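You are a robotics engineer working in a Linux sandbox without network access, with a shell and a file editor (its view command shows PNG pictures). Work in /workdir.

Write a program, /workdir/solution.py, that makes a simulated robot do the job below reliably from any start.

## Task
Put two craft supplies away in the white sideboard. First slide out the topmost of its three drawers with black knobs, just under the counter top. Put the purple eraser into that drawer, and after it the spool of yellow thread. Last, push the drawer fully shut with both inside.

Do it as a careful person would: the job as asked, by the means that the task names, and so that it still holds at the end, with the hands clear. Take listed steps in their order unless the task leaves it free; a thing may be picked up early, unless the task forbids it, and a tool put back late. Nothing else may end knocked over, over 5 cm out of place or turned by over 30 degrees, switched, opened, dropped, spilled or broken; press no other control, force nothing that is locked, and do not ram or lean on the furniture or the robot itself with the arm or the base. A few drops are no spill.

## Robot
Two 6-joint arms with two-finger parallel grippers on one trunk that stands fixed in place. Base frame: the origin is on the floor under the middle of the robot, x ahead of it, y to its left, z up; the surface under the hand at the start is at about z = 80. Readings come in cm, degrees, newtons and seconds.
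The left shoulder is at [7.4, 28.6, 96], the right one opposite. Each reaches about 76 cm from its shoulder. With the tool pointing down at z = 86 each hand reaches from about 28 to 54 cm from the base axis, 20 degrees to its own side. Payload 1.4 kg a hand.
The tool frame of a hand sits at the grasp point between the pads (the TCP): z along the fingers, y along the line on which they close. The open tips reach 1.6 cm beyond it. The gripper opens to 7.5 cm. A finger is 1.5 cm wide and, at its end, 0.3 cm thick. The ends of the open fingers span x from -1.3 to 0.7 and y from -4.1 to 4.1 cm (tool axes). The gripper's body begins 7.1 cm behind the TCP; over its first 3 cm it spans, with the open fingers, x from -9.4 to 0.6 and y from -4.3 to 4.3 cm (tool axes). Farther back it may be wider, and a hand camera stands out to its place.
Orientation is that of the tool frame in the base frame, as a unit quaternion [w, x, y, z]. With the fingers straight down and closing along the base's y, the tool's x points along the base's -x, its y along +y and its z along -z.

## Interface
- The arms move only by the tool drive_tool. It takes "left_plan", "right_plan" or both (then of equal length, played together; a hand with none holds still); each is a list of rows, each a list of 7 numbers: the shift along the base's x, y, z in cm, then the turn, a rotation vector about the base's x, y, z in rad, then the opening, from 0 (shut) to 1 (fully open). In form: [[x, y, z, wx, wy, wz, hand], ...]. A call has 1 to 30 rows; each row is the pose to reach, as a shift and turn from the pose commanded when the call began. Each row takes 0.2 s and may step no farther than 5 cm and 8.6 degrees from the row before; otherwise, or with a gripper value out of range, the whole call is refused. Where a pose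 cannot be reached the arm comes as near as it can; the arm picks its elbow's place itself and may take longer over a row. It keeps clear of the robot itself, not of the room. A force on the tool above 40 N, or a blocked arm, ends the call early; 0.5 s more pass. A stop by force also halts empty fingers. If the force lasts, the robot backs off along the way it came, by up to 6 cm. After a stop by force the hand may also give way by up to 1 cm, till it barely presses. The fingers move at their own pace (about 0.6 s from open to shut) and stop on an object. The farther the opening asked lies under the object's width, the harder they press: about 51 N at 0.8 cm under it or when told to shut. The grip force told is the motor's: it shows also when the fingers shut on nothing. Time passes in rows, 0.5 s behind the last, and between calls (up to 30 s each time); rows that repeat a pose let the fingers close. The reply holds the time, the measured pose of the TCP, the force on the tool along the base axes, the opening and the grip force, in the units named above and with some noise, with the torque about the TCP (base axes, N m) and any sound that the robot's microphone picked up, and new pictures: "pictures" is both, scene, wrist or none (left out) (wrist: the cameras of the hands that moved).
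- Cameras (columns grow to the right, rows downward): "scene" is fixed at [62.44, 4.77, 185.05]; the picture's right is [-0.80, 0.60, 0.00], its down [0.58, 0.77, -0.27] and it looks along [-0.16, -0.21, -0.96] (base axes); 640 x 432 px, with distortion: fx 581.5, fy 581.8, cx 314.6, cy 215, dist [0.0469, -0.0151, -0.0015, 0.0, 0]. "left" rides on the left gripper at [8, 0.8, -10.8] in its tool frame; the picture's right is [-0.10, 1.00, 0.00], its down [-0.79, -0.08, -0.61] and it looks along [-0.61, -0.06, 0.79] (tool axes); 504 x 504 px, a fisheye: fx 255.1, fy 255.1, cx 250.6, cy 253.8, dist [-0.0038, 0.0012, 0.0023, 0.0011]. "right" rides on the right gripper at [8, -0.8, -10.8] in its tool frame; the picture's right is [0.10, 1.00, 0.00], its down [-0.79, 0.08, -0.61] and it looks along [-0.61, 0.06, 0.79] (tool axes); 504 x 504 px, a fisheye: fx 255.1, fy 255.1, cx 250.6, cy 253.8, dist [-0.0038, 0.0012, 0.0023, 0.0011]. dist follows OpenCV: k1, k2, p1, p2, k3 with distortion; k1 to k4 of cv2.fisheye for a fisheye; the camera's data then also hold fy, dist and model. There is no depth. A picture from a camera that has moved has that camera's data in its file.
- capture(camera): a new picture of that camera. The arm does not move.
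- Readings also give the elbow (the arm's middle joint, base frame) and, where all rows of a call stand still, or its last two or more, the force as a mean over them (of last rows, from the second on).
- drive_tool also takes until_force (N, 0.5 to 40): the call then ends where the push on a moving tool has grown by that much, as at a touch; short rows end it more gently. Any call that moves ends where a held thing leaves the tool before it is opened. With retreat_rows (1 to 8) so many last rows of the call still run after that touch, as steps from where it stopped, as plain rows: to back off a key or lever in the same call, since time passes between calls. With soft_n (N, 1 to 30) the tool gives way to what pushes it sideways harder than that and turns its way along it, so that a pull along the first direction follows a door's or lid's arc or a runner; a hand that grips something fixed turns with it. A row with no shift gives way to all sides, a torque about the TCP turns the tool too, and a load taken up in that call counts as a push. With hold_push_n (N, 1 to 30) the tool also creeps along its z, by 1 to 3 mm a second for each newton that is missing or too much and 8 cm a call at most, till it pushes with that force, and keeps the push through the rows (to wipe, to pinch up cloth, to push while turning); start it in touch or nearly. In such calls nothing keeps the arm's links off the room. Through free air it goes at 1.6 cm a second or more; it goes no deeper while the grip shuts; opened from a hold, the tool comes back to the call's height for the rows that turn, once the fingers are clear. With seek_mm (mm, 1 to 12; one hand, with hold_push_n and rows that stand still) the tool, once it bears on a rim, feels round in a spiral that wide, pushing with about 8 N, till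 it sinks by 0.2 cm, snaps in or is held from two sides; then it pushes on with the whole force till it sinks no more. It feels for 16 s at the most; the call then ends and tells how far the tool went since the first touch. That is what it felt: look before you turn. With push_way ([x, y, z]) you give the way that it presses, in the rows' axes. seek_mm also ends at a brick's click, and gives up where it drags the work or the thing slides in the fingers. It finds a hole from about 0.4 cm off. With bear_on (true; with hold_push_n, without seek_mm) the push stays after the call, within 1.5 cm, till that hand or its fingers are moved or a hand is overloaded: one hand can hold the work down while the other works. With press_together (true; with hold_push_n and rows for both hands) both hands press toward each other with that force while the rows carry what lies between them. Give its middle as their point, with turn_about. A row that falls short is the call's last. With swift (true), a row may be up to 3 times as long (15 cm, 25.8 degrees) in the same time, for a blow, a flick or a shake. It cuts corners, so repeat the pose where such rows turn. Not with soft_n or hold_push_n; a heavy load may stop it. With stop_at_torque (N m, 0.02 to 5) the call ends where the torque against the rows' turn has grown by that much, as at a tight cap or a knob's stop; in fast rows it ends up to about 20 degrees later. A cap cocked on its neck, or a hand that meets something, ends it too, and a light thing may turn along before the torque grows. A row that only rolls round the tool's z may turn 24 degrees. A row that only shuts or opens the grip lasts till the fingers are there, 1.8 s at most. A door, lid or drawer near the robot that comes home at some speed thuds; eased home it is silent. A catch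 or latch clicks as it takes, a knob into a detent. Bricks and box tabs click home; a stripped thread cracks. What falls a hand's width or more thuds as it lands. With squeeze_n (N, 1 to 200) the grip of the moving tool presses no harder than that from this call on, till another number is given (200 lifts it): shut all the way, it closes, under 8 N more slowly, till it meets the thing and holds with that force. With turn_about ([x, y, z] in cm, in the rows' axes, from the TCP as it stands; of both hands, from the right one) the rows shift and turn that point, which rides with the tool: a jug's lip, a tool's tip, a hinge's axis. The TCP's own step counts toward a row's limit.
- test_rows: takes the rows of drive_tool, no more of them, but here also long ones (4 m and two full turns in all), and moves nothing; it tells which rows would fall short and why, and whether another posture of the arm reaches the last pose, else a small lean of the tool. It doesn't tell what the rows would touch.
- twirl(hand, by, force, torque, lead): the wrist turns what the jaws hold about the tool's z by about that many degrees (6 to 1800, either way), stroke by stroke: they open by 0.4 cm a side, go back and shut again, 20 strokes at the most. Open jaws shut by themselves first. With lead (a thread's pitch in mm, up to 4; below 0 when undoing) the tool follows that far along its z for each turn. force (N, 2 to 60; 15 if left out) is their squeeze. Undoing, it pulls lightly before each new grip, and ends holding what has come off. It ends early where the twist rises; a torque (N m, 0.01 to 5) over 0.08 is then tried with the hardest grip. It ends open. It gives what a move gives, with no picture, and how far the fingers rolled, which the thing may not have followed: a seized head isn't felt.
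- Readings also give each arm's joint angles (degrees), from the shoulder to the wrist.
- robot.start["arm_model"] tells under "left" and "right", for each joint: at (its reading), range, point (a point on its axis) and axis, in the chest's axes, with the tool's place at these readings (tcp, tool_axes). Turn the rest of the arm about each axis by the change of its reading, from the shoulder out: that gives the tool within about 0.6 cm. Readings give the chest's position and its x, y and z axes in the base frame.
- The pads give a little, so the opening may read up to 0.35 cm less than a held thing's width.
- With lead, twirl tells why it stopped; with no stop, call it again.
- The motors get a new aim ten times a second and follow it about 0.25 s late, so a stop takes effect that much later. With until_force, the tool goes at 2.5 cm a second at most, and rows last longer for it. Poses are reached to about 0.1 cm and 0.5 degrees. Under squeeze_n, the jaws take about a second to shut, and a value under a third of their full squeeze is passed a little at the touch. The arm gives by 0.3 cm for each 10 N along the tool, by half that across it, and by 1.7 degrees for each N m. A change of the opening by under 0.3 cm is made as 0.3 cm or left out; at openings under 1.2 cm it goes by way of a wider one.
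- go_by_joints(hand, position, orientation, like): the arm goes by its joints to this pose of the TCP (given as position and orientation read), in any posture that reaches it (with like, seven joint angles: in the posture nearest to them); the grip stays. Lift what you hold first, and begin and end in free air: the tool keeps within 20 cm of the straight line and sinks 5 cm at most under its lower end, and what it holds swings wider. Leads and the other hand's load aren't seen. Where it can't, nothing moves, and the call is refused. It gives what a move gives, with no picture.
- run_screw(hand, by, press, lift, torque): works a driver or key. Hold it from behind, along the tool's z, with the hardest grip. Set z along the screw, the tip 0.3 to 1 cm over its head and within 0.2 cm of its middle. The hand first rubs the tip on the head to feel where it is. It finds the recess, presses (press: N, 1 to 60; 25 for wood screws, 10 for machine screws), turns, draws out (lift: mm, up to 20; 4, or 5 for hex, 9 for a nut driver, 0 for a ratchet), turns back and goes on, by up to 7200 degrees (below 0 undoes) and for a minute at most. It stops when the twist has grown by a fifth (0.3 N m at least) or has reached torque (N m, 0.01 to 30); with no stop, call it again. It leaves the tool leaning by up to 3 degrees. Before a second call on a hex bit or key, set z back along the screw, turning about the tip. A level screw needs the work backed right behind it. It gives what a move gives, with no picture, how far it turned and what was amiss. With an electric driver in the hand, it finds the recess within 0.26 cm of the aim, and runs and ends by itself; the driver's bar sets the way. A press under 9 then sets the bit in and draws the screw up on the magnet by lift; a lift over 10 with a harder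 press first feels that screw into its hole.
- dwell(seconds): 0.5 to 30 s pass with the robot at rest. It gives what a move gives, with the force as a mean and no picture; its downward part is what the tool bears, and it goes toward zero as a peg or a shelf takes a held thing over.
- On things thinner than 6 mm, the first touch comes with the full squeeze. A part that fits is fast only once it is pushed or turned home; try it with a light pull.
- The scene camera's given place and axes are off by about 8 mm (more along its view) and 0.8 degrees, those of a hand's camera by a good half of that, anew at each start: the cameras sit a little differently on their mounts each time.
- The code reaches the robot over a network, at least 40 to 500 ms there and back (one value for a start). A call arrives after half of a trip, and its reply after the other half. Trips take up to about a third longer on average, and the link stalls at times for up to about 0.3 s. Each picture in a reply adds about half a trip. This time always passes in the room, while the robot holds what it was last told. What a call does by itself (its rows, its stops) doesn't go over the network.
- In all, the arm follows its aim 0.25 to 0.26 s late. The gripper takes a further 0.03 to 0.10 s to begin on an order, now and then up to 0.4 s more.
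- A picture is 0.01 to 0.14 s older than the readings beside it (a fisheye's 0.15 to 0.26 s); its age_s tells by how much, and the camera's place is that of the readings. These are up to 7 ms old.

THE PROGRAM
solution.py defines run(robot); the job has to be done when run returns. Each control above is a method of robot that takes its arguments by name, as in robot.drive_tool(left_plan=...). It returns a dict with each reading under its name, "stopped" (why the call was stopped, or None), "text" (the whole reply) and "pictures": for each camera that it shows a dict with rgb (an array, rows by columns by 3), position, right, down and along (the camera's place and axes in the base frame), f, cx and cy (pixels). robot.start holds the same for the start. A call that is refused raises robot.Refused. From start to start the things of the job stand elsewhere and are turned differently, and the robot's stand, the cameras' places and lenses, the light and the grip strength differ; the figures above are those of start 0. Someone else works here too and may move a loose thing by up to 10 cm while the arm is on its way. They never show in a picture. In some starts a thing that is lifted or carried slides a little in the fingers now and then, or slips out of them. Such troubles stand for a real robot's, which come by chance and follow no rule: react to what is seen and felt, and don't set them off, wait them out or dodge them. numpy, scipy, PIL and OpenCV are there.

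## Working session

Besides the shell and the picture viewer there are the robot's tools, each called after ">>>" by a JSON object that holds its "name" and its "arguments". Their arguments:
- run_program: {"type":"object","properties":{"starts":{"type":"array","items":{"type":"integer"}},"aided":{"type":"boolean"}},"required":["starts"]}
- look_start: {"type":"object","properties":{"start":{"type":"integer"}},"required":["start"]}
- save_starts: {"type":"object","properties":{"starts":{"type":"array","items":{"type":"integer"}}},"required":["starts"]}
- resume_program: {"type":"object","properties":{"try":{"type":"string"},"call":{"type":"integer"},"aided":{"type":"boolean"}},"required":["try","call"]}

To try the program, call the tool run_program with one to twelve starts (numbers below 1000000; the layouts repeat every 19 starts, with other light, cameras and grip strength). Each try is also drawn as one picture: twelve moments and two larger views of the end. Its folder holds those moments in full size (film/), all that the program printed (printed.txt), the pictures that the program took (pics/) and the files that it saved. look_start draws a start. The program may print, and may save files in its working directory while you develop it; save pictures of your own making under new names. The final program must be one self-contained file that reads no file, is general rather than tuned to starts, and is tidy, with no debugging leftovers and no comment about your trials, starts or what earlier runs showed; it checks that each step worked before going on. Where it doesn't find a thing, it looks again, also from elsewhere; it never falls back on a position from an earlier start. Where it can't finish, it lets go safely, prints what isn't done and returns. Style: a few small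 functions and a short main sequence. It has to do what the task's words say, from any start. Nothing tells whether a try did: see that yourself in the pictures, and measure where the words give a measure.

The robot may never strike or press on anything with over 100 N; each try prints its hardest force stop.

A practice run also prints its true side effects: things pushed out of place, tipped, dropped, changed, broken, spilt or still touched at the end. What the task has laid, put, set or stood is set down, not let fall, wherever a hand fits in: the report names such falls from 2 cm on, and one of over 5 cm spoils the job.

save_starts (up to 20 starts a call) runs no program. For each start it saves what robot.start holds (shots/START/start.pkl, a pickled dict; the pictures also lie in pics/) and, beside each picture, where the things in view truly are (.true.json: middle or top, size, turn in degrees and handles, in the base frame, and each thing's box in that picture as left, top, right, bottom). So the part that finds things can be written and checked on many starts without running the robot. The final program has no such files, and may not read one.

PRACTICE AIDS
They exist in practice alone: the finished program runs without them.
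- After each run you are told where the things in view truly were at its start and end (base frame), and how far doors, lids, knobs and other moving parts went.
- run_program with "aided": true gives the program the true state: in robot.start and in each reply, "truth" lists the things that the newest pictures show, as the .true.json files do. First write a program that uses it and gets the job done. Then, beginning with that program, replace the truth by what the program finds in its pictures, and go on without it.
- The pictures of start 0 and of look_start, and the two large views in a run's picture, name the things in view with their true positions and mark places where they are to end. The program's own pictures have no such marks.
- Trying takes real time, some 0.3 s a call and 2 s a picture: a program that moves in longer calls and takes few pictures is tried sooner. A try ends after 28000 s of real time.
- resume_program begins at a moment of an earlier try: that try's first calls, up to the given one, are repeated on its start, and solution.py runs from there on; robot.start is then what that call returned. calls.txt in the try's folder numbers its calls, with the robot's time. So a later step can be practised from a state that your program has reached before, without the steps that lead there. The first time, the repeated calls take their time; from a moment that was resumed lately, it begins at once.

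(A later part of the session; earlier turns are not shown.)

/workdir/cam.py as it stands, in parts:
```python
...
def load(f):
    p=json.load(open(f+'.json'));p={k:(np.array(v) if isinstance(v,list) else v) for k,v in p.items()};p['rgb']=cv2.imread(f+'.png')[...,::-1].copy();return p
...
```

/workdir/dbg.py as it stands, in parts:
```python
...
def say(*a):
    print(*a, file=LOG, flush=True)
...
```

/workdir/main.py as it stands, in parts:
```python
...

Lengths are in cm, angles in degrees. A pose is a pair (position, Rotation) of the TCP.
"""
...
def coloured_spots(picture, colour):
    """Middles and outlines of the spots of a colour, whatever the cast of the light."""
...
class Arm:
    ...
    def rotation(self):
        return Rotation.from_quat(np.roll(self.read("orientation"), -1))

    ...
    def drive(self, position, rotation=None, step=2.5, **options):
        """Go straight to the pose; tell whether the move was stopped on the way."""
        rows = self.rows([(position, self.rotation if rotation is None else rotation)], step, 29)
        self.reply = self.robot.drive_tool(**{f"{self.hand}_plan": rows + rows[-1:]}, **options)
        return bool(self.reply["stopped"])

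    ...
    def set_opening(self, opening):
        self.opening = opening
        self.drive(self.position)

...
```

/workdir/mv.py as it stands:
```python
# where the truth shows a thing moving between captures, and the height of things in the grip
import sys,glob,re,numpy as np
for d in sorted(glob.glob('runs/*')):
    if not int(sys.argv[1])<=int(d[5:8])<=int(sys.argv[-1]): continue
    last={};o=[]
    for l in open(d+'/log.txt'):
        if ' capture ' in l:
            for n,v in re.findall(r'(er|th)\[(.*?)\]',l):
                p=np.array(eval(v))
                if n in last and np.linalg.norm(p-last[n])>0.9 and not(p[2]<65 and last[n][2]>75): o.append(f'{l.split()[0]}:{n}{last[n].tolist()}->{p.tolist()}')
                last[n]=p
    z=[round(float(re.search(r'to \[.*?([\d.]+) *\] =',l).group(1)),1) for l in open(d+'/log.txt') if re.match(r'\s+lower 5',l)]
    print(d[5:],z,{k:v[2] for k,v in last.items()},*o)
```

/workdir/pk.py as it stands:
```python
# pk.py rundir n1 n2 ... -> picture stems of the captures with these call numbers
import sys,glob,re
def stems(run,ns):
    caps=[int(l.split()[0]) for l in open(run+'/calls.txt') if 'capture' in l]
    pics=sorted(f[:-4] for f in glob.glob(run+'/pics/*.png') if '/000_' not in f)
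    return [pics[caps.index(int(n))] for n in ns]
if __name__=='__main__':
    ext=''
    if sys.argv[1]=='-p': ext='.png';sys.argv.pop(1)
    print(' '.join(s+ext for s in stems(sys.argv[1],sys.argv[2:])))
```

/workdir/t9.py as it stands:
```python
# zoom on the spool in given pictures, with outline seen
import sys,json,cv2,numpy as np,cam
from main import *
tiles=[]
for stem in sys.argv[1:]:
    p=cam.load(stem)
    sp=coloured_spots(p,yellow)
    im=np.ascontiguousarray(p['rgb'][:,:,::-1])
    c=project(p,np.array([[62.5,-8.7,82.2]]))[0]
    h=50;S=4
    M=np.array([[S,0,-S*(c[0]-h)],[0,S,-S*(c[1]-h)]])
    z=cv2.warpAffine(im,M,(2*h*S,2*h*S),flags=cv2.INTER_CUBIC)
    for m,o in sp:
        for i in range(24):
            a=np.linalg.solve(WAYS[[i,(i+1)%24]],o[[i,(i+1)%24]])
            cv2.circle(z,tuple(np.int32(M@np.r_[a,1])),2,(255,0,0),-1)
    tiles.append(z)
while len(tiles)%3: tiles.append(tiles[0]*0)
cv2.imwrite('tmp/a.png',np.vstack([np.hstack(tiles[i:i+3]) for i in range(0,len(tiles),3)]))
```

>>> {"name": "run_program", "arguments": {"starts": [26,50,51,52,53,54,55,56]}}

```text
start 26: the program ran to its end; ended at 216 s after 129 calls; force stops 0; side effects: none; picture: runs/020_start26/film.png
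truly, at the start (base frame, cm): top sideboard drawer middle [70.4, -20.9, 62.7], slid to 0.0 (shut 0.0, open 40.8); eraser middle [57.6, -30.5, 80.6], turned -51.0 degrees; thread spool middle [62.5, -8.7, 82.2], turned -9.0 degrees; heart pattern middle [28.6, -54.1, 80.0], its own corners [[31.1, -36.1, 80.0], [10.8, -57.8, 80.0], [26.2, -72.1, 80.0], [46.5, -50.4, 80.0]], 100% lying open; teaspoon middle [46.7, -35.3, 80.7], turned -45.0 degrees; lint roller middle [53.4, -51.3, 82.6], turned -45.0 degrees; thread spool middle [44.5, -78.6, 89.2], turned -135.0 degrees; button middle [51.8, -71.5, 87.2], turned -135.0 degrees; pot lid middle [51.4, -72.2, 83.0], turned -135.0 degrees; small buttons drawer middle [52.5, -75.0, 88.5], slid to 0.0 (shut 0.0, open 9.0); small thread drawer middle [45.3, -82.2, 88.5], slid to 0.0 (shut 0.0, open 9.0); thread spool middle [43.9, -83.6, 89.2], turned -85.0 degrees; button middle [52.2, -77.5, 87.2], turned -15.0 degrees; trimmings box middle [49.2, -78.8, 86.4], turned -135.0 degrees; small stones drawer middle [52.5, -75.0, 82.2], slid to 0.0 (shut 0.0, open 9.0); bead bowl middle [63.6, -45.2, 82.6], turned -135.0 degrees
truly, at the end (base frame, cm): top sideboard drawer middle [70.4, -20.9, 62.7], slid to -0.0 (shut 0.0, open 40.8); press dial middle [70.8, -1.5, 85.0], turned to 0.0 degrees (shut 0.0, open 270.0); heart pattern middle [28.6, -54.1, 80.0], its own corners [[31.1, -36.1, 80.0], [10.8, -57.8, 80.0], [26.2, -72.1, 80.0], [46.5, -50.4, 80.0]], 100% lying open; red patch middle [58.3, -23.0, 80.0], its own corners [[62.2, -8.4, 80.0], [43.3, -24.8, 80.0], [54.5, -37.6, 80.0], [73.4, -21.2, 80.0]], 100% lying open; press power key middle [75.9, 2.6, 83.2], slid to -0.0 (shut 0.0, open 0.2); teaspoon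 middle [46.7, -35.3, 80.7], turned -45.0 degrees; lint roller middle [53.4, -51.3, 82.6], turned -45.0 degrees; bead bowl middle [63.6, -45.2, 82.6], turned -135.0 degrees; button middle [49.0, -74.3, 87.2], turned -95.0 degrees; thread spool middle [44.5, -78.6, 89.2], turned -135.0 degrees; heat press middle [96.0, 0.9, 86.7], turned -135.0 degrees; pot lid middle [51.4, -72.2, 83.0], turned -135.0 degrees
truly, parts that move: top sideboard drawer slides from 0 (shut) to 408 (open) mm: 0 at the start, 0 to 251.1 on the way, -0 at the end; small buttons drawer slides from 0 (shut) to 90 (open) mm: 0 at the start, 0 to 0 on the way, 0 at the end; small thread drawer slides from 0 (shut) to 90 (open) mm: 0 at the start, 0 to 0 on the way, 0 at the end; small stones drawer slides from 0 (shut) to 90 (open) mm: 0 at the start, 0 to 0 on the way, 0 at the end; press dial turns from 0 (shut) to 270 (open) degrees: 0 at the start, 0 to 0 on the way, 0 at the end; press power key slides from 0 (shut) to 2 (open) mm: -0 at the start, -0 to -0 on the way, -0 at the end; middle sideboard drawer slides from 0 (shut) to 408 (open) mm: 0 at the start, 0 to 0 on the way, 0 at the end; press platen turns from 0 (shut) to 55 (open) degrees: 55 at the start, 55 to 55 on the way, 55 at the end

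start 50: the program ran to its end; ended at 208 s after 129 calls; force stops 0; side effects: none; picture: runs/020_start50/film.png
truly, at the start (base frame, cm): top sideboard drawer middle [70.4, -20.9, 62.7], slid to 0.0 (shut 0.0, open 40.8); eraser middle [56.4, -23.5, 80.6], turned 118.0 degrees; thread spool middle [64.5, -24.0, 82.2], turned 128.0 degrees; teaspoon middle [46.7, -35.4, 80.7], turned -45.0 degrees; red patch middle [58.3, -23.0, 80.0], its own corners [[62.2, -8.4, 80.0], [43.3, -24.8, 80.0], [54.5, -37.6, 80.0], [73.3, -21.2, 80.0]], 100% lying open; heart pattern middle [28.6, -54.1, 80.0], its own corners [[31.1, -36.1, 80.0], [10.8, -57.8, 80.0], [26.2, -72.1, 80.0], [46.4, -50.4, 80.0]], 100% lying open; bead bowl middle [63.6, -45.3, 82.6], turned -135.0 degrees; lint roller middle [53.4, -51.3, 82.6], turned -45.0 degrees
truly, at the end (base frame, cm): top sideboard drawer middle [70.4, -20.9, 62.7], slid to -0.0 (shut 0.0, open 40.8); press dial middle [70.8, -1.5, 85.0], turned to 0.0 degrees (shut 0.0, open 270.0); heart pattern middle [28.6, -54.1, 80.0], its own corners [[31.1, -36.1, 80.0], [10.8, -57.8, 80.0], [26.2, -72.1, 80.0], [46.4, -50.4, 80.0]], 100% lying open; red patch middle [58.3, -23.0, 80.0], its own corners [[62.3, -8.4, 80.0], [43.3, -24.7, 80.0], [54.4, -37.6, 80.0], [73.4, -21.2, 80.0]], 100% lying open; press power key middle [75.9, 2.6, 83.2], slid to -0.0 (shut 0.0, open 0.2); teaspoon middle [46.7, -35.4, 80.7], turned -45.0 degrees; lint roller middle [53.4, -51.3, 82.6], turned -45.0 degrees; button middle [51.8, -71.5, 87.2], turned -135.0 degrees; bead bowl middle [63.6, -45.3, 82.6], turned -135.0 degrees; button middle [49.0, -74.3, 87.2], turned -95.0 degrees; thread spool middle [44.5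, -78.6, 89.2], turned -135.0 degrees; heat press middle [96.0, 0.9, 86.7], turned -135.0 degrees; pot lid middle [51.4, -72.2, 83.0], turned -135.0 degrees
truly, parts that move: top sideboard drawer slides from 0 (shut) to 408 (open) mm: 0 at the start, 0 to 254.7 on the way, -0 at the end; small buttons drawer slides from 0 (shut) to 90 (open) mm: 0 at the start, 0 to 0 on the way, 0 at the end; press dial turns from 0 (shut) to 270 (open) degrees: 0 at the start, 0 to 0 on the way, 0 at the end; press power key slides from 0 (shut) to 2 (open) mm: -0 at the start, -0 to -0 on the way, -0 at the end; middle sideboard drawer slides from 0 (shut) to 408 (open) mm: 0 at the start, 0 to 0 on the way, 0 at the end; left sideboard door turns from 0 (shut) to 108 (open) degrees: 0 at the start, 0 to 0 on the way, 0 at the end

start 51: the program ran to its end; ended at 231 s after 144 calls; force stops 0; side effects: none; picture: runs/020_start51/film.png
truly, at the start (base frame, cm): top sideboard drawer middle [66.9, -31.5, 62.7], slid to 0.0 (shut 0.0, open 40.8); eraser middle [44.5, -32.2, 80.6], turned 143.0 degrees; thread spool middle [61.2, -36.5, 82.2], turned -45.0 degrees; teaspoon middle [43.1, -46.0, 80.7], turned -45.0 degrees; red patch middle [54.8, -33.6, 80.0], its own corners [[58.7, -19.0, 80.0], [39.8, -35.4, 80.0], [50.9, -48.2, 80.0], [69.8, -31.8, 80.0]], 100% lying open; heart pattern middle [25.1, -64.7, 80.0], its own corners [[27.6, -46.7, 80.0], [7.3, -68.4, 80.0], [22.7, -82.7, 80.0], [42.9, -61.0, 80.0]], 100% lying open; press dial middle [67.3, -12.1, 85.0], turned to 0.0 degrees (shut 0.0, open 270.0)
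truly, at the end (base frame, cm): top sideboard drawer middle [66.9, -31.5, 62.7], slid to 0.0 (shut 0.0, open 40.8); thread spool middle [70.3, -23.3, 59.7], turned 8.0 degrees; press dial middle [67.3, -12.1, 85.0], turned to 0.0 degrees (shut 0.0, open 270.0); red patch middle [54.8, -33.6, 80.0], its own corners [[58.7, -19.0, 80.0], [39.8, -35.4, 80.0], [50.9, -48.2, 80.0], [69.8, -31.8, 80.0]], 100% lying open; press power key middle [72.3, -8.0, 83.2], slid to -0.0 (shut 0.0, open 0.2); teaspoon middle [43.1, -46.0, 80.7], turned -45.0 degrees; heat press middle [92.5, -9.7, 86.7], turned -135.0 degrees
truly, parts that move: top sideboard drawer slides from 0 (shut) to 408 (open) mm: 0 at the start, 0 to 256.8 on the way, 0 at the end; press dial turns from 0 (shut) to 270 (open) degrees: 0 at the start, 0 to 0 on the way, 0 at the end; press power key slides from 0 (shut) to 2 (open) mm: -0 at the start, -0 to -0 on the way, -0 at the end; middle sideboard drawer slides from 0 (shut) to 408 (open) mm: 0 at the start, 0 to 0 on the way, 0 at the end; left sideboard door turns from 0 (shut) to 108 (open) degrees: 0 at the start, 0 to 0 on the way, 0 at the end

start 52: the program ran to its end; ended at 208 s after 141 calls; force stops 0; side effects: none; picture: runs/020_start52/film.png
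truly, at the start (base frame, cm): top sideboard drawer middle [70.4, -20.9, 62.7], slid to 0.0 (shut 0.0, open 40.8); eraser middle [54.0, -16.0, 80.6], turned -158.0 degrees; thread spool middle [62.7, -24.2, 82.2], turned 95.0 degrees; teaspoon middle [46.7, -35.3, 80.7], turned -45.0 degrees; red patch middle [58.3, -23.0, 80.0], its own corners [[62.2, -8.4, 80.0], [43.3, -24.8, 80.0], [54.5, -37.6, 80.0], [73.4, -21.2, 80.0]], 100% lying open; heart pattern middle [28.6, -54.1, 80.0], its own corners [[31.1, -36.1, 80.0], [10.8, -57.8, 80.0], [26.2, -72.1, 80.0], [46.5, -50.4, 80.0]], 100% lying open; bead bowl middle [63.6, -45.2, 82.6], turned -135.0 degrees; lint roller middle [53.4, -51.3, 82.6], turned -45.0 degrees
truly, at the end (base frame, cm): top sideboard drawer middle [70.4, -20.9, 62.7], slid to -0.0 (shut 0.0, open 40.8); press dial middle [70.8, -1.5, 85.0], turned to 0.0 degrees (shut 0.0, open 270.0); heart pattern middle [28.6, -54.1, 80.0], its own corners [[31.1, -36.1, 80.0], [10.8, -57.8, 80.0], [26.2, -72.1, 80.0], [46.5, -50.4, 80.0]], 100% lying open; red patch middle [58.3, -23.0, 80.0], its own corners [[61.9, -8.3, 80.0], [43.3, -25.0, 80.0], [54.7, -37.7, 80.0], [73.3, -21.0, 80.0]], 100% lying open; press power key middle [75.9, 2.6, 83.2], slid to -0.0 (shut 0.0, open 0.2); teaspoon middle [46.7, -35.3, 80.7], turned -45.0 degrees; lint roller middle [53.4, -51.3, 82.6], turned -45.0 degrees; button middle [49.0, -74.3, 87.2], turned -95.0 degrees; thread spool middle [44.5, -78.6, 89.2], turned -135.0 degrees; bead bowl middle [63.6, -45.2, 82.6], turned -135.0 degrees; pot lid middle [51.4, -72.2, 83.0], turned -135.0 degrees; heat press middle [96.0, 0.9, 86.7], turned -135.0 degrees; small buttons drawer middle [52.5, -75.0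, 88.5], slid to 0.0 (shut 0.0, open 9.0)
truly, parts that move: top sideboard drawer slides from 0 (shut) to 408 (open) mm: 0 at the start, 0 to 253.2 on the way, -0 at the end; small buttons drawer slides from 0 (shut) to 90 (open) mm: 0 at the start, 0 to 0 on the way, 0 at the end; press dial turns from 0 (shut) to 270 (open) degrees: 0 at the start, 0 to 0 on the way, 0 at the end; press power key slides from 0 (shut) to 2 (open) mm: -0 at the start, -0 to -0 on the way, -0 at the end; middle sideboard drawer slides from 0 (shut) to 408 (open) mm: 0 at the start, 0 to 0 on the way, 0 at the end; left sideboard door turns from 0 (shut) to 108 (open) degrees: 0 at the start, 0 to 0 on the way, 0 at the end

start 53: the program ran to its end; ended at 190 s after 135 calls; force stops 0; side effects: none; picture: runs/020_start53/film.png
truly, at the start (base frame, cm): top sideboard drawer middle [70.4, -20.9, 62.7], slid to 0.0 (shut 0.0, open 40.8); eraser middle [56.4, -14.3, 80.6], turned 67.0 degrees; thread spool middle [60.5, -22.2, 82.2], turned 118.0 degrees; heart pattern middle [28.6, -54.1, 80.0], its own corners [[31.1, -36.1, 80.0], [10.8, -57.8, 80.0], [26.2, -72.1, 80.0], [46.5, -50.4, 80.0]], 100% lying open; teaspoon middle [46.7, -35.3, 80.7], turned -45.0 degrees; thread spool middle [44.5, -78.6, 89.2], turned -135.0 degrees; lint roller middle [53.4, -51.3, 82.6], turned -45.0 degrees; pot lid middle [51.4, -72.2, 83.0], turned -135.0 degrees; small buttons drawer middle [52.5, -75.0, 88.5], slid to 0.0 (shut 0.0, open 9.0); small thread drawer middle [45.3, -82.2, 88.5], slid to 0.0 (shut 0.0, open 9.0); thread spool middle [43.9, -83.6, 89.2], turned -85.0 degrees; trimmings box middle [49.2, -78.8, 86.4], turned -135.0 degrees; small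 stones drawer middle [52.5, -75.0, 82.2], slid to 0.0 (shut 0.0, open 9.0); small spares drawer middle [45.3, -82.2, 82.2], slid to 0.0 (shut 0.0, open 9.0); bead bowl middle [63.6, -45.2, 82.6], turned -135.0 degrees; pot lid middle [53.5, -77.7, 83.0], turned -135.0 degrees
truly, at the end (base frame, cm): top sideboard drawer middle [70.4, -20.9, 62.7], slid to -0.0 (shut 0.0, open 40.8); press dial middle [70.8, -1.5, 85.0], turned to 0.0 degrees (shut 0.0, open 270.0); heart pattern middle [28.6, -54.1, 80.0], its own corners [[31.1, -36.1, 80.0], [10.8, -57.8, 80.0], [26.2, -72.1, 80.0], [46.5, -50.4, 80.0]], 100% lying open; red patch middle [58.3, -23.0, 80.0], its own corners [[62.2, -8.4, 80.0], [43.3, -24.8, 80.0], [54.5, -37.6, 80.0], [73.4, -21.2, 80.0]], 100% lying open; teaspoon middle [46.7, -35.3, 80.7], turned -45.0 degrees; lint roller middle [53.4, -51.3, 82.6], turned -45.0 degrees; button middle [51.8, -71.5, 87.2], turned -135.0 degrees; button middle [49.0, -74.3, 87.2], turned -95.0 degrees; bead bowl middle [63.6, -45.2, 82.6], turned -135.0 degrees; thread spool middle [44.5, -78.6, 89.2], turned -135.0 degrees; heat press middle [96.0, 0.9, 86.7], turned -135.0 degrees; pot lid middle [51.4, -72.2, 83.0], turned -135.0 degrees
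truly, parts that move: top sideboard drawer slides from 0 (shut) to 408 (open) mm: 0 at the start, 0 to 250.6 on the way, -0 at the end; small buttons drawer slides from 0 (shut) to 90 (open) mm: 0 at the start, 0 to 0 on the way, 0 at the end; small thread drawer slides from 0 (shut) to 90 (open) mm: 0 at the start, 0 to 0 on the way, 0 at the end; small stones drawer slides from 0 (shut) to 90 (open) mm: 0 at the start, 0 to 0 on the way, 0 at the end; small spares drawer slides from 0 (shut) to 90 (open) mm: 0 at the start, 0 to 0 on the way, 0 at the end; press dial turns from 0 (shut) to 270 (open) degrees: 0 at the start, 0 to 0 on the way, 0 at the end; press power key slides from 0 (shut) to 2 (open) mm: -0 at the start, -0 to -0 on the way, -0 at the end; middle sideboard drawer slides from 0 (shut) to 408 (open) mm: 0 at the start, 0 to 0 on the way, 0 at the end

start 54: the program ran to its end; ended at 212 s after 141 calls; force stops 0; side effects: none; picture: runs/020_start54/film.png
truly, at the start (base frame, cm): top sideboard drawer middle [70.4, -20.9, 62.7], slid to 0.0 (shut 0.0, open 40.8); eraser middle [57.3, -15.3, 80.6], turned -159.0 degrees; thread spool middle [60.3, -22.8, 82.2], turned 123.0 degrees; teaspoon middle [46.7, -35.4, 80.7], turned -45.0 degrees; red patch middle [58.3, -23.0, 80.0], its own corners [[62.2, -8.4, 80.0], [43.3, -24.8, 80.0], [54.5, -37.6, 80.0], [73.3, -21.2, 80.0]], 100% lying open; heart pattern middle [28.6, -54.1, 80.0], its own corners [[31.1, -36.1, 80.0], [10.8, -57.8, 80.0], [26.2, -72.1, 80.0], [46.4, -50.4, 80.0]], 100% lying open; bead bowl middle [63.6, -45.3, 82.6], turned -135.0 degrees; lint roller middle [53.4, -51.3, 82.6], turned -45.0 degrees
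truly, at the end (base frame, cm): top sideboard drawer middle [70.4, -20.9, 62.7], slid to -0.0 (shut 0.0, open 40.8); press dial middle [70.8, -1.5, 85.0], turned to 0.0 degrees (shut 0.0, open 270.0); heart pattern middle [28.6, -54.1, 80.0], its own corners [[31.1, -36.1, 80.0], [10.8, -57.8, 80.0], [26.2, -72.1, 80.0], [46.4, -50.4, 80.0]], 100% lying open; red patch middle [58.3, -23.0, 80.0], its own corners [[62.1, -8.4, 80.0], [43.3, -24.8, 80.0], [54.5, -37.6, 80.0], [73.3, -21.1, 80.0]], 100% lying open; press power key middle [75.9, 2.6, 83.2], slid to -0.0 (shut 0.0, open 0.2); teaspoon middle [46.7, -35.4, 80.7], turned -45.0 degrees; lint roller middle [53.4, -51.3, 82.6], turned -45.0 degrees; button middle [49.0, -74.3, 87.2], turned -95.0 degrees; bead bowl middle [63.6, -45.3, 82.6], turned -135.0 degrees; thread spool middle [44.5, -78.6, 89.2], turned -135.0 degrees; pot lid middle [51.4, -72.2, 83.0], turned -135.0 degrees; heat press middle [96.0, 0.9, 86.7], turned -135.0 degrees; small buttons drawer middle [52.5, -75.0, 88.5], slid to 0.0 (shut 0.0, open 9.0)
truly, parts that move: top sideboard drawer slides from 0 (shut) to 408 (open) mm: 0 at the start, 0 to 248.3 on the way, -0 at the end; small buttons drawer slides from 0 (shut) to 90 (open) mm: 0 at the start, 0 to 0 on the way, 0 at the end; press dial turns from 0 (shut) to 270 (open) degrees: 0 at the start, 0 to 0 on the way, 0 at the end; press power key slides from 0 (shut) to 2 (open) mm: -0 at the start, -0 to -0 on the way, -0 at the end; middle sideboard drawer slides from 0 (shut) to 408 (open) mm: 0 at the start, 0 to 0 on the way, 0 at the end; left sideboard door turns from 0 (shut) to 108 (open) degrees: 0 at the start, 0 to 0 on the way, 0 at the end

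start 55: the program ran to its end; ended at 215 s after 133 calls; force stops 0; side effects: none; picture: runs/020_start55/film.png
truly, at the start (base frame, cm): top sideboard drawer middle [70.4, -20.9, 62.7], slid to 0.0 (shut 0.0, open 40.8); eraser middle [51.5, -24.6, 80.6], turned 5.0 degrees; thread spool middle [65.7, -20.6, 82.2], turned 23.0 degrees; teaspoon middle [46.7, -35.4, 80.7], turned -45.0 degrees; red patch middle [58.3, -23.0, 80.0], its own corners [[62.2, -8.4, 80.0], [43.3, -24.8, 80.0], [54.5, -37.6, 80.0], [73.3, -21.2, 80.0]], 100% lying open; heart pattern middle [28.6, -54.1, 80.0], its own corners [[31.1, -36.1, 80.0], [10.8, -57.8, 80.0], [26.2, -72.1, 80.0], [46.4, -50.4, 80.0]], 100% lying open; bead bowl middle [63.6, -45.3, 82.6], turned -135.0 degrees; lint roller middle [53.4, -51.3, 82.6], turned -45.0 degrees
truly, at the end (base frame, cm): top sideboard drawer middle [70.4, -20.9, 62.7], slid to -0.0 (shut 0.0, open 40.8); press dial middle [70.8, -1.5, 85.0], turned to 0.0 degrees (shut 0.0, open 270.0); heart pattern middle [28.6, -54.1, 80.0], its own corners [[31.1, -36.1, 80.0], [10.8, -57.8, 80.0], [26.2, -72.1, 80.0], [46.4, -50.4, 80.0]], 100% lying open; press power key middle [75.9, 2.6, 83.2], slid to -0.0 (shut 0.0, open 0.2); red patch middle [58.4, -23.0, 80.0], its own corners [[62.1, -8.4, 80.0], [43.4, -24.9, 80.0], [54.6, -37.7, 80.0], [73.4, -21.1, 80.0]], 100% lying open; teaspoon middle [46.7, -35.4, 80.7], turned -45.0 degrees; lint roller middle [53.4, -51.3, 82.6], turned -45.0 degrees; button middle [51.8, -71.5, 87.2], turned -135.0 degrees; button middle [49.0, -74.3, 87.2], turned -95.0 degrees; bead bowl middle [63.6, -45.3, 82.6], turned -135.0 degrees; thread spool middle [44.5, -78.6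, 89.2], turned -135.0 degrees; heat press middle [96.0, 0.9, 86.7], turned -135.0 degrees; pot lid middle [51.4, -72.2, 83.0], turned -135.0 degrees
truly, parts that move: top sideboard drawer slides from 0 (shut) to 408 (open) mm: 0 at the start, 0 to 253 on the way, -0 at the end; small buttons drawer slides from 0 (shut) to 90 (open) mm: 0 at the start, 0 to 0 on the way, 0 at the end; press dial turns from 0 (shut) to 270 (open) degrees: 0 at the start, 0 to 0 on the way, 0 at the end; press power key slides from 0 (shut) to 2 (open) mm: -0 at the start, -0 to -0 on the way, -0 at the end; middle sideboard drawer slides from 0 (shut) to 408 (open) mm: 0 at the start, 0 to 0 on the way, 0 at the end; left sideboard door turns from 0 (shut) to 108 (open) degrees: 0 at the start, 0 to 0 on the way, 0 at the end

start 56: the program ran to its end; ended at 195 s after 142 calls; force stops 0; side effects: none; picture: runs/020_start56/film.png
truly, at the start (base frame, cm): top sideboard drawer middle [63.4, -42.1, 62.7], slid to 0.0 (shut 0.0, open 40.8); eraser middle [49.1, -38.8, 80.6], turned 14.0 degrees; thread spool middle [57.8, -47.0, 82.2], turned 94.0 degrees; red patch middle [51.3, -44.2, 80.0], its own corners [[55.1, -29.6, 80.0], [36.3, -46.0, 80.0], [47.4, -58.8, 80.0], [66.3, -42.4, 80.0]], 100% lying open; teaspoon middle [39.6, -56.6, 80.7], turned -45.0 degrees; press dial middle [63.7, -22.7, 85.0], turned to 0.0 degrees (shut 0.0, open 270.0); heart pattern middle [21.6, -75.3, 80.0], its own corners [[24.0, -57.3, 80.0], [3.8, -79.0, 80.0], [19.1, -93.3, 80.0], [39.4, -71.6, 80.0]], 100% lying open; bead bowl middle [56.6, -66.5, 82.6], turned -135.0 degrees
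truly, at the end (base frame, cm): top sideboard drawer middle [63.4, -42.1, 62.7], slid to -0.0 (shut 0.0, open 40.8); thread spool middle [65.9, -33.2, 59.7], turned 158.0 degrees; press dial middle [63.7, -22.7, 85.0], turned to 0.0 degrees (shut 0.0, open 270.0); red patch middle [51.3, -44.2, 80.0], its own corners [[55.1, -29.6, 80.0], [36.3, -46.0, 80.0], [47.4, -58.8, 80.0], [66.3, -42.4, 80.0]], 100% lying open; press power key middle [68.8, -18.6, 83.2], slid to -0.0 (shut 0.0, open 0.2); teaspoon middle [39.6, -56.6, 80.7], turned -45.0 degrees; heat press middle [88.9, -20.3, 86.7], turned -135.0 degrees
truly, parts that move: top sideboard drawer slides from 0 (shut) to 408 (open) mm: 0 at the start, 0 to 227.3 on the way, -0 at the end; press dial turns from 0 (shut) to 270 (open) degrees: 0 at the start, 0 to 0 on the way, 0 at the end; press power key slides from 0 (shut) to 2 (open) mm: -0 at the start, -0 to -0 on the way, -0 at the end; middle sideboard drawer slides from 0 (shut) to 408 (open) mm: 0 at the start, 0 to 0 on the way, 0 at the end; left sideboard door turns from 0 (shut) to 108 (open) degrees: 0 at the start, 0 to 0 on the way, 0 at the end
```

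```bash
cd /workdir && python mv.py 20 20; cat > last.py <<'E'
# montage of the last right-hand picture with both things in the drawer
import sys,glob,cv2,numpy as np,cam
from main import *
ims=[]
for d in sorted(glob.glob('runs/*')):
    if not int(sys.argv[1])<=int(d[5:8])<=int(sys.argv[-1]): continue
    fs=sorted(glob.glob(d+'/pics/*right.png'))
    for f in fs[::-1]:
        p=cam.load(f[:-4])
        if p['position'][2]>60 and p['along'][2]<0.2 and coloured_spots(p,yellow) and coloured_spots(p,purple): break
    im=cv2.imread(f)[20:340,92:412];im=np.ascontiguousarray(im)
    cv2.putText(im,d[9:]+' '+f[-13:-4],(3,14),0,.5,(0,255,0),1);ims.append(im)
while len(ims)%4: ims.append(ims[0]*0)
cv2.imwrite('tmp/a.png',np.vstack([np.hstack(ims[i:i+4]) for i in range(0,len(ims),4)]))
E
python last.py 20
```

```text
020_start26 [61.2, 62.1] {}
020_start50 [60.9, 61.5] {}
020_start51 [59.4, 60.2] {}
020_start52 [59.4, 60.2] {}
020_start53 [59.8, 60.8] {}
020_start54 [59.6, 60.4] {}
020_start55 [60.1, 60.9] {}
020_start56 [59.9, 60.2] {}
```

View /workdir/tmp/a.png

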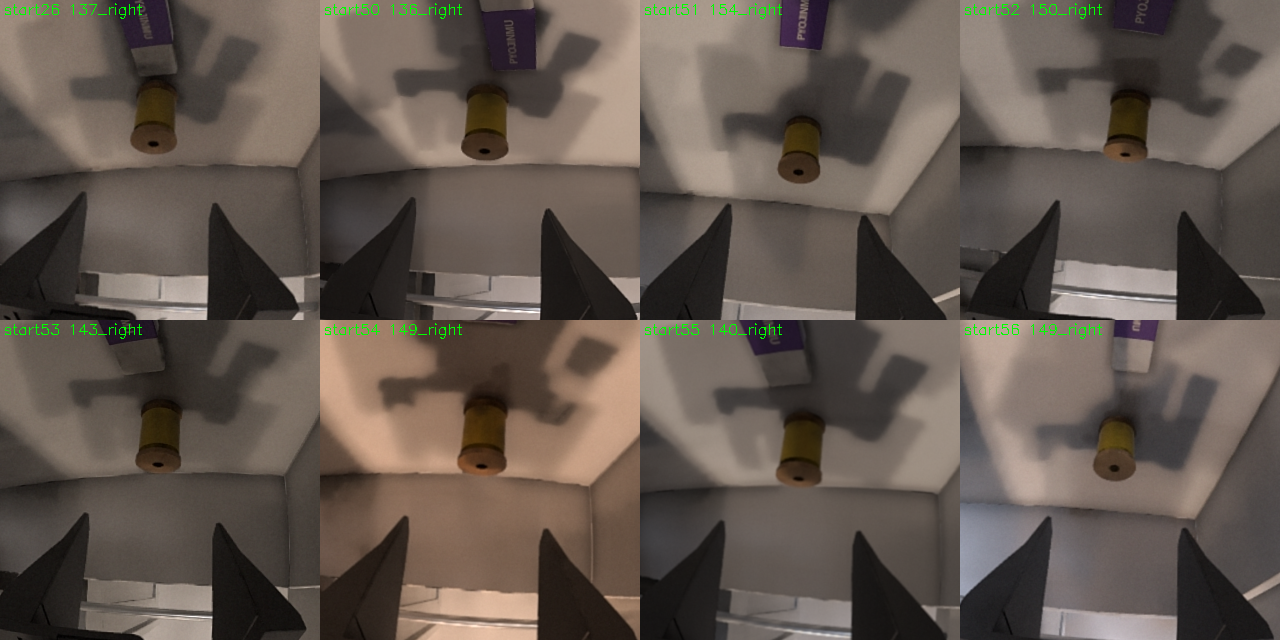

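```bash
cd /workdir && cp main.py tmp/main_v7.py && cat > inj.py <<'E'

# ======== fault injection: each thing is let go once over the counter
_carry2 = carry
DROPPED = set()
def carry(arm, poses, width):
    if width not in DROPPED and len(DROPPED) < 2 and (width == 2.2 or width == 2.7):
        DROPPED.add(width)
        arm.drive(*poses[0])
        axis = arm.rotation.apply([0, 1, 0])
        arm.drive(arm.position, Rotation.from_rotvec(-axis * (25 if width == 2.7 else 10), degrees=True) * arm.rotation)
        arm.set_opening(5.0)
        arm.set_opening(0)
        say("INJECTED DROP")
    return _carry2(arm, poses, width)
E
cat main.py dbg.py inj.py > solution.py
```

```text
(no output)
```

>>> {"name": "run_program", "arguments": {"starts": [0,3,4,9], "aided": true}}

```text
start 0: the program ran to its end; ended at 645 s after 529 calls; force stops 0; side effects: none; picture: runs/021_start0/film.png
truly, at the start (base frame, cm): top sideboard drawer middle [70.4, -20.9, 62.7], slid to 0.0 (shut 0.0, open 40.8); eraser middle [50.7, -24.5, 80.6], turned -42.0 degrees; thread spool middle [65.6, -14.5, 82.2], turned -65.0 degrees; heart pattern middle [28.6, -54.1, 80.0], its own corners [[31.1, -36.1, 80.0], [10.8, -57.8, 80.0], [26.2, -72.1, 80.0], [46.5, -50.4, 80.0]], 100% lying open; teaspoon middle [46.7, -35.3, 80.7], turned -45.0 degrees; thread spool middle [44.5, -78.6, 89.2], turned -135.0 degrees; lint roller middle [53.4, -51.3, 82.6], turned -45.0 degrees; button middle [51.8, -71.5, 87.2], turned -135.0 degrees; pot lid middle [51.4, -72.2, 83.0], turned -135.0 degrees; small buttons drawer middle [52.5, -75.0, 88.5], slid to 0.0 (shut 0.0, open 9.0); small thread drawer middle [45.3, -82.2, 88.5], slid to 0.0 (shut 0.0, open 9.0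); thread spool middle [43.9, -83.6, 89.2], turned -85.0 degrees; button middle [52.2, -77.5, 87.2], turned -15.0 degrees; trimmings box middle [49.2, -78.8, 86.4], turned -135.0 degrees; small stones drawer middle [52.5, -75.0, 82.2], slid to 0.0 (shut 0.0, open 9.0); small spares drawer middle [45.3, -82.2, 82.2], slid to 0.0 (shut 0.0, open 9.0)
truly, at the end (base frame, cm): top sideboard drawer middle [52.7, -3.2, 62.7], slid to 25.11 (shut 0.0, open 40.8); eraser middle [51.4, 0.6, 58.1], turned 44.0 degrees; top sideboard drawer inside top [57.3, -7.8, 57.6], turned -135.0 degrees; thread spool middle [64.4, -13.9, 81.4], turned -82.0 degrees; red patch middle [58.4, -22.9, 80.0], its own corners [[62.3, -8.3, 80.0], [43.4, -24.7, 80.0], [54.5, -37.5, 80.0], [73.4, -21.2, 80.0]], 100% lying open; press dial middle [70.8, -1.5, 85.0], turned to 0.0 degrees (shut 0.0, open 270.0); teaspoon middle [46.7, -35.3, 80.7], turned -45.0 degrees; press power key middle [75.9, 2.6, 83.2], slid to -0.0 (shut 0.0, open 0.2); bead bowl middle [63.6, -45.2, 82.6], turned -135.0 degrees; lid middle [79.2, -39.6, 90.4], turned -135.0 degrees; bead jar middle [79.2, -39.6, 85.4], turned -135.0 degrees; lint roller middle [53.4, -51.3, 82.6], turned -45.0 degrees
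truly, parts that move: top sideboard drawer slides from 0 (shut) to 408 (open) mm: 0 at the start, 0 to 251.1 on the way, 251.1 at the end; small buttons drawer slides from 0 (shut) to 90 (open) mm: 0 at the start, 0 to 0 on the way, 0 at the end; small thread drawer slides from 0 (shut) to 90 (open) mm: 0 at the start, 0 to 0 on the way, 0 at the end; small stones drawer slides from 0 (shut) to 90 (open) mm: 0 at the start, 0 to 0 on the way, 0 at the end; small spares drawer slides from 0 (shut) to 90 (open) mm: 0 at the start, 0 to 0 on the way, 0 at the end; press dial turns from 0 (shut) to 270 (open) degrees: 0 at the start, 0 to 0 on the way, 0 at the end; press power key slides from 0 (shut) to 2 (open) mm: -0 at the start, -0 to -0 on the way, -0 at the end; middle sideboard drawer slides from 0 (shut) to 408 (open) mm: 0 at the start, 0 to 0 on the way, 0 at the end
stow: the eraser slipped
stow: the spool slipped
stow: the spool was no longer in its place
stow: the spool was no longer in its place
stow: the spool was no longer in its place
stow: the spool was no longer in its place
stow: the spool was no longer in its place
stow: the spool was no longer in its place
stow: the spool was no longer in its place
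Not done: put the spool in, shut the drawer (stow failed 8 times)

start 3: the program ran to its end; ended at 252 s after 211 calls; force stops 0; side effects: none; picture: runs/021_start3/film.png
truly, at the start (base frame, cm): top sideboard drawer middle [70.4, -20.9, 62.7], slid to 0.0 (shut 0.0, open 40.8); eraser middle [62.4, -30.3, 80.6], turned -32.0 degrees; thread spool middle [59.7, -18.8, 82.2], turned -151.0 degrees; teaspoon middle [46.7, -35.3, 80.7], turned -45.0 degrees; red patch middle [58.3, -23.0, 80.0], its own corners [[62.2, -8.4, 80.0], [43.3, -24.8, 80.0], [54.5, -37.6, 80.0], [73.4, -21.2, 80.0]], 100% lying open; heart pattern middle [28.6, -54.1, 80.0], its own corners [[31.1, -36.1, 80.0], [10.8, -57.8, 80.0], [26.2, -72.1, 80.0], [46.5, -50.4, 80.0]], 100% lying open; bead bowl middle [63.6, -45.2, 82.6], turned -135.0 degrees; lint roller middle [53.4, -51.3, 82.6], turned -45.0 degrees
truly, at the end (base frame, cm): top sideboard drawer middle [70.4, -20.9, 62.7], slid to -0.0 (shut 0.0, open 40.8); press dial middle [70.8, -1.5, 85.0], turned to 0.0 degrees (shut 0.0, open 270.0); heart pattern middle [28.6, -54.1, 80.0], its own corners [[31.1, -36.1, 80.0], [10.8, -57.8, 80.0], [26.2, -72.1, 80.0], [46.5, -50.4, 80.0]], 100% lying open; red patch middle [58.4, -22.9, 80.0], its own corners [[62.2, -8.3, 80.0], [43.4, -24.8, 80.0], [54.6, -37.6, 80.0], [73.4, -21.1, 80.0]], 100% lying open; press power key middle [75.9, 2.6, 83.2], slid to -0.0 (shut 0.0, open 0.2); teaspoon middle [46.7, -35.3, 80.7], turned -45.0 degrees; lint roller middle [53.4, -51.3, 82.6], turned -45.0 degrees; button middle [51.8, -71.5, 87.2], turned -135.0 degrees; button middle [49.0, -74.3, 87.2], turned -95.0 degrees; thread spool middle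 [44.5, -78.6, 89.2], turned -135.0 degrees; bead bowl middle [63.6, -45.2, 82.6], turned -135.0 degrees; pot lid middle [51.4, -72.2, 83.0], turned -135.0 degrees; heat press middle [96.0, 0.9, 86.7], turned -135.0 degrees; small buttons drawer middle [52.5, -75.0, 88.5], slid to 0.0 (shut 0.0, open 9.0)
truly, parts that move: top sideboard drawer slides from 0 (shut) to 408 (open) mm: 0 at the start, 0 to 246.7 on the way, -0 at the end; small buttons drawer slides from 0 (shut) to 90 (open) mm: 0 at the start, 0 to 0 on the way, 0 at the end; press dial turns from 0 (shut) to 270 (open) degrees: 0 at the start, 0 to 0 on the way, 0 at the end; press power key slides from 0 (shut) to 2 (open) mm: -0 at the start, -0 to -0 on the way, -0 at the end; middle sideboard drawer slides from 0 (shut) to 408 (open) mm: 0 at the start, 0 to 0 on the way, 0 at the end; left sideboard door turns from 0 (shut) to 108 (open) degrees: 0 at the start, 0 to 0 on the way, 0 at the end
stow: the eraser slipped
stow: the spool slipped

start 4: the program ran to its end; ended at 283 s after 246 calls; force stops 0; side effects: none; picture: runs/021_start4/film.png
truly, at the start (base frame, cm): top sideboard drawer middle [63.4, -42.1, 62.7], slid to 0.0 (shut 0.0, open 40.8); eraser middle [50.8, -40.2, 80.6], turned 52.0 degrees; thread spool middle [60.7, -36.8, 82.2], turned 115.0 degrees; teaspoon middle [39.6, -56.6, 80.7], turned -45.0 degrees; red patch middle [51.3, -44.2, 80.0], its own corners [[55.1, -29.6, 80.0], [36.3, -46.0, 80.0], [47.4, -58.8, 80.0], [66.3, -42.4, 80.0]], 100% lying open; press dial middle [63.7, -22.7, 85.0], turned to 0.0 degrees (shut 0.0, open 270.0); bead bowl middle [56.6, -66.5, 82.6], turned -135.0 degrees; heart pattern middle [21.6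, -75.3, 80.0], its own corners [[24.0, -57.3, 80.0], [3.8, -79.0, 80.0], [19.1, -93.3, 80.0], [39.4, -71.6, 80.0]], 100% lying open
truly, at the end (base frame, cm): top sideboard drawer middle [63.4, -42.1, 62.7], slid to -0.0 (shut 0.0, open 40.8); thread spool middle [67.1, -33.8, 59.7], turned -154.0 degrees; press dial middle [63.7, -22.7, 85.0], turned to 0.0 degrees (shut 0.0, open 270.0); red patch middle [51.2, -44.2, 80.0], its own corners [[55.1, -29.6, 80.0], [36.2, -45.9, 80.0], [47.3, -58.8, 80.0], [66.2, -42.4, 80.0]], 100% lying open; press power key middle [68.8, -18.6, 83.2], slid to -0.0 (shut 0.0, open 0.2); teaspoon middle [39.6, -56.6, 80.7], turned -45.0 degrees; heat press middle [88.9, -20.3, 86.7], turned -135.0 degrees
truly, parts that move: top sideboard drawer slides from 0 (shut) to 408 (open) mm: 0 at the start, 0 to 228.4 on the way, -0 at the end; press dial turns from 0 (shut) to 270 (open) degrees: 0 at the start, 0 to 0 on the way, 0 at the end; press power key slides from 0 (shut) to 2 (open) mm: -0 at the start, -0 to -0 on the way, -0 at the end; middle sideboard drawer slides from 0 (shut) to 408 (open) mm: 0 at the start, 0 to 0 on the way, 0 at the end; press platen turns from 0 (shut) to 55 (open) degrees: 55 at the start, 55 to 55 on the way, 55 at the end; left sideboard door turns from 0 (shut) to 108 (open) degrees: 0 at the start, 0 to 0 on the way, 0 at the end
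stow: the eraser slipped
stow: the eraser slipped
stow: the spool slipped

start 9: the program ran to its end; ended at 329 s after 206 calls; force stops 0; side effects: none; picture: runs/021_start9/film.png
truly, at the start (base frame, cm): top sideboard drawer middle [70.4, -20.9, 62.7], slid to 0.0 (shut 0.0, open 40.8); eraser middle [62.7, -30.1, 80.6], turned -177.0 degrees; thread spool middle [58.6, -15.5, 82.2], turned -91.0 degrees; teaspoon middle [46.7, -35.4, 80.7], turned -45.0 degrees; red patch middle [58.3, -23.0, 80.0], its own corners [[62.2, -8.4, 80.0], [43.3, -24.8, 80.0], [54.5, -37.6, 80.0], [73.3, -21.2, 80.0]], 100% lying open; heart pattern middle [28.6, -54.1, 80.0], its own corners [[31.1, -36.1, 80.0], [10.8, -57.8, 80.0], [26.2, -72.1, 80.0], [46.4, -50.4, 80.0]], 100% lying open; lint roller middle [53.4, -51.3, 82.6], turned -45.0 degrees; bead bowl middle [63.6, -45.3, 82.6], turned -135.0 degrees
truly, at the end (base frame, cm): top sideboard drawer middle [70.4, -20.9, 62.7], slid to 0.0 (shut 0.0, open 40.8); press dial middle [70.8, -1.5, 85.0], turned to 0.0 degrees (shut 0.0, open 270.0); heart pattern middle [28.6, -54.1, 80.0], its own corners [[31.1, -36.1, 80.0], [10.8, -57.8, 80.0], [26.2, -72.1, 80.0], [46.4, -50.4, 80.0]], 100% lying open; red patch middle [58.7, -22.7, 80.0], its own corners [[62.8, -8.1, 80.0], [43.7, -24.3, 80.0], [54.7, -37.2, 80.0], [73.7, -21.1, 80.0]], 100% lying open; press power key middle [75.9, 2.6, 83.2], slid to -0.0 (shut 0.0, open 0.2); teaspoon middle [46.7, -35.4, 80.7], turned -45.0 degrees; lint roller middle [53.4, -51.3, 82.6], turned -45.0 degrees; button middle [51.8, -71.5, 87.2], turned -135.0 degrees; button middle [49.0, -74.3, 87.2], turned -95.0 degrees; bead bowl middle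 [63.6, -45.3, 82.6], turned -135.0 degrees; thread spool middle [44.5, -78.6, 89.2], turned -135.0 degrees; heat press middle [96.0, 0.9, 86.7], turned -135.0 degrees; pot lid middle [51.4, -72.2, 83.0], turned -135.0 degrees
truly, parts that move: top sideboard drawer slides from 0 (shut) to 408 (open) mm: 0 at the start, 0 to 251.1 on the way, 0 at the end; small buttons drawer slides from 0 (shut) to 90 (open) mm: 0 at the start, 0 to 0 on the way, 0 at the end; press dial turns from 0 (shut) to 270 (open) degrees: 0 at the start, 0 to 0 on the way, 0 at the end; press power key slides from 0 (shut) to 2 (open) mm: -0 at the start, -0 to -0 on the way, -0 at the end; middle sideboard drawer slides from 0 (shut) to 408 (open) mm: 0 at the start, 0 to 0 on the way, 0 at the end; left sideboard door turns from 0 (shut) to 108 (open) degrees: 0 at the start, 0 to 0 on the way, 0 at the end
stow: the eraser slipped
stow: the spool slipped
```

```bash
cd /workdir; python mv.py 21 21 | cut -c1-420; sed -n '/INJECTED DROP/,$p' runs/021_start0/log.txt | awk '/INJECTED/{n++} n>=2' | grep -E "capture|see_thing spool|plan_carry|close_in" | cut -c1-150 | head -40
```

```text
021_start0 [59.9] {'er': np.float64(58.1), 'th': np.float64(81.4)} 57:er[50.7, -24.5, 80.6]->[50.3, -25.6, 80.6] 141:th[65.5, -14.5, 82.2]->[64.4, -13.9, 81.4]
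021_start3 [59.5, 60.1] {'er': np.float64(58.1), 'th': np.float64(59.7)} 142:th[59.7, -18.8, 82.2]->[61.2, -18.5, 82.2] 209:er[51.9, 0.8, 58.1]->[69.3, -16.6, 58.1] 209:th[57.3, 6.6, 59.7]->[74.7, -10.9, 59.7]
021_start4 [59.6, 59.9] {'er': np.float64(58.1), 'th': np.float64(59.7)} 59:er[50.8, -40.2, 80.6]->[50.3, -39.3, 80.6] 96:er[50.3, -39.2, 80.7]->[49.8, -41.1, 80.6] 176:th[60.7, -36.8, 82.2]->[61.9, -37.2, 82.2] 244:er[45.9, -22.9, 58.1]->[62.0, -39.1, 58.1] 244:th[50.9, -17.6, 59.7]->[67.1, -33.8, 59.7]
021_start9 [59.7, 60.6] {'er': np.float64(58.1), 'th': np.float64(59.7)} 141:th[58.7, -15.6, 82.2]->[60.3, -14.5, 82.2] 204:er[51.6, -0.6, 58.1]->[69.4, -18.3, 58.1] 204:th[59.1, 4.2, 59.7]->[76.9, -13.5, 59.7]
141 capture right er[51.4, 0.6, 58.1]y44.0 th[64.4, -13.9, 81.4]y-82.0
148 capture right er[51.4, 0.6, 58.1]y44.0 th[64.4, -13.9, 81.4]y-82.0
   see_thing spool = None 0.1s
152 capture right er[51.4, 0.6, 58.1]y44.0 th[64.4, -13.9, 81.4]y-82.0
   see_thing spool = None 0.1s
156 capture right er[51.4, 0.6, 58.1]y44.0 th[64.4, -13.9, 81.4]y-82.0
   see_thing spool = None 0.1s
160 capture right er[51.4, 0.6, 58.1]y44.0 th[64.4, -13.9, 81.4]y-82.0
   see_thing spool = None 0.1s
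164 capture right er[51.4, 0.6, 58.1]y44.0 th[64.4, -13.9, 81.4]y-82.0
   see_thing spool = None 0.1s
167 capture scene er[51.4, 0.6, 58.1]y44.0 th[64.4, -13.9, 81.4]y-82.0
   see_thing spool = P([ 64.54 -14.6   79.76] y6 w2.7) 0.1s
171 capture right er[51.4, 0.6, 58.1]y44.0 th[64.4, -13.9, 81.4]y-82.0
   see_thing spool = None 0.1s
175 capture right er[51.4, 0.6, 58.1]y44.0 th[64.4, -13.9, 81.4]y-82.0
   see_thing spool = None 0.1s
179 capture right er[51.4, 0.6, 58.1]y44.0 th[64.4, -13.9, 81.4]y-82.0
   see_thing spool = None 0.1s
183 capture right er[51.4, 0.6, 58.1]y44.0 th[64.4, -13.9, 81.4]y-82.0
   see_thing spool = None 0.1s
187 capture right er[51.4, 0.6, 58.1]y44.0 th[64.4, -13.9, 81.4]y-82.0
   see_thing spool = None 0.1s
191 capture right er[51.4, 0.6, 58.1]y44.0 th[64.4, -13.9, 81.4]y-82.0
   see_thing spool = None 0.1s
194 capture scene er[51.4, 0.6, 58.1]y44.0 th[64.4, -13.9, 81.4]y-82.0
   see_thing spool = P([ 64.54 -14.6   79.76] y6 w2.7) 0.1s
   plan_carry = [R(h6 t45 l0),[[[56.37  5.68 67.73],R(h30 t45 l0)],[[56.37  5.68 62.73],R(h30 t45 l0)],[[56.37  5.68 60.03],R(h30 t45 l0)]]] 1.4s
>> close_in right B([56.51 -8.1  67.44] h[38.65  9.89 67.03] y134.8 p25.36) spool P([ 64.54 -14.6   79.76] y6 w2.7) R(h6 t45 l0)
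197 capture right er[51.4, 0.6, 58.1]y44.0 th[64.4, -13.9, 81.4]y-82.0
   see_thing spool = None 0.1s
203 capture right er[51.4, 0.6, 58.1]y44.0 th[64.4, -13.9, 81.4]y-82.0
   see_thing spool = None 0.1s
207 capture right er[51.4, 0.6, 58.1]y44.0 th[64.4, -13.9, 81.4]y-82.0
   see_thing spool = None 0.1s
211 capture right er[51.4, 0.6, 58.1]y44.0 th[64.4, -13.9, 81.4]y-82.0
   see_thing spool = None 0.1s
215 capture right er[51.4, 0.6, 58.1]y44.0 th[64.4, -13.9, 81.4]y-82.0
   see_thing spool = None 0.1s
219 capture right er[51.4, 0.6, 58.1]y44.0 th[64.4, -13.9, 81.4]y-82.0
```

```bash
cd /workdir && sed -i 's/\[\[62.5,-8.7,82.2\]\]/[eval(sys.argv[1])]/; s/for stem in sys.argv\[1:\]/for stem in sys.argv[2:]/' t9.py && python t9.py "[64.4,-13.9,81.4]" $(python pk.py runs/021_start0 141 148 152 156 171 197)
```

```text
(no output)
```

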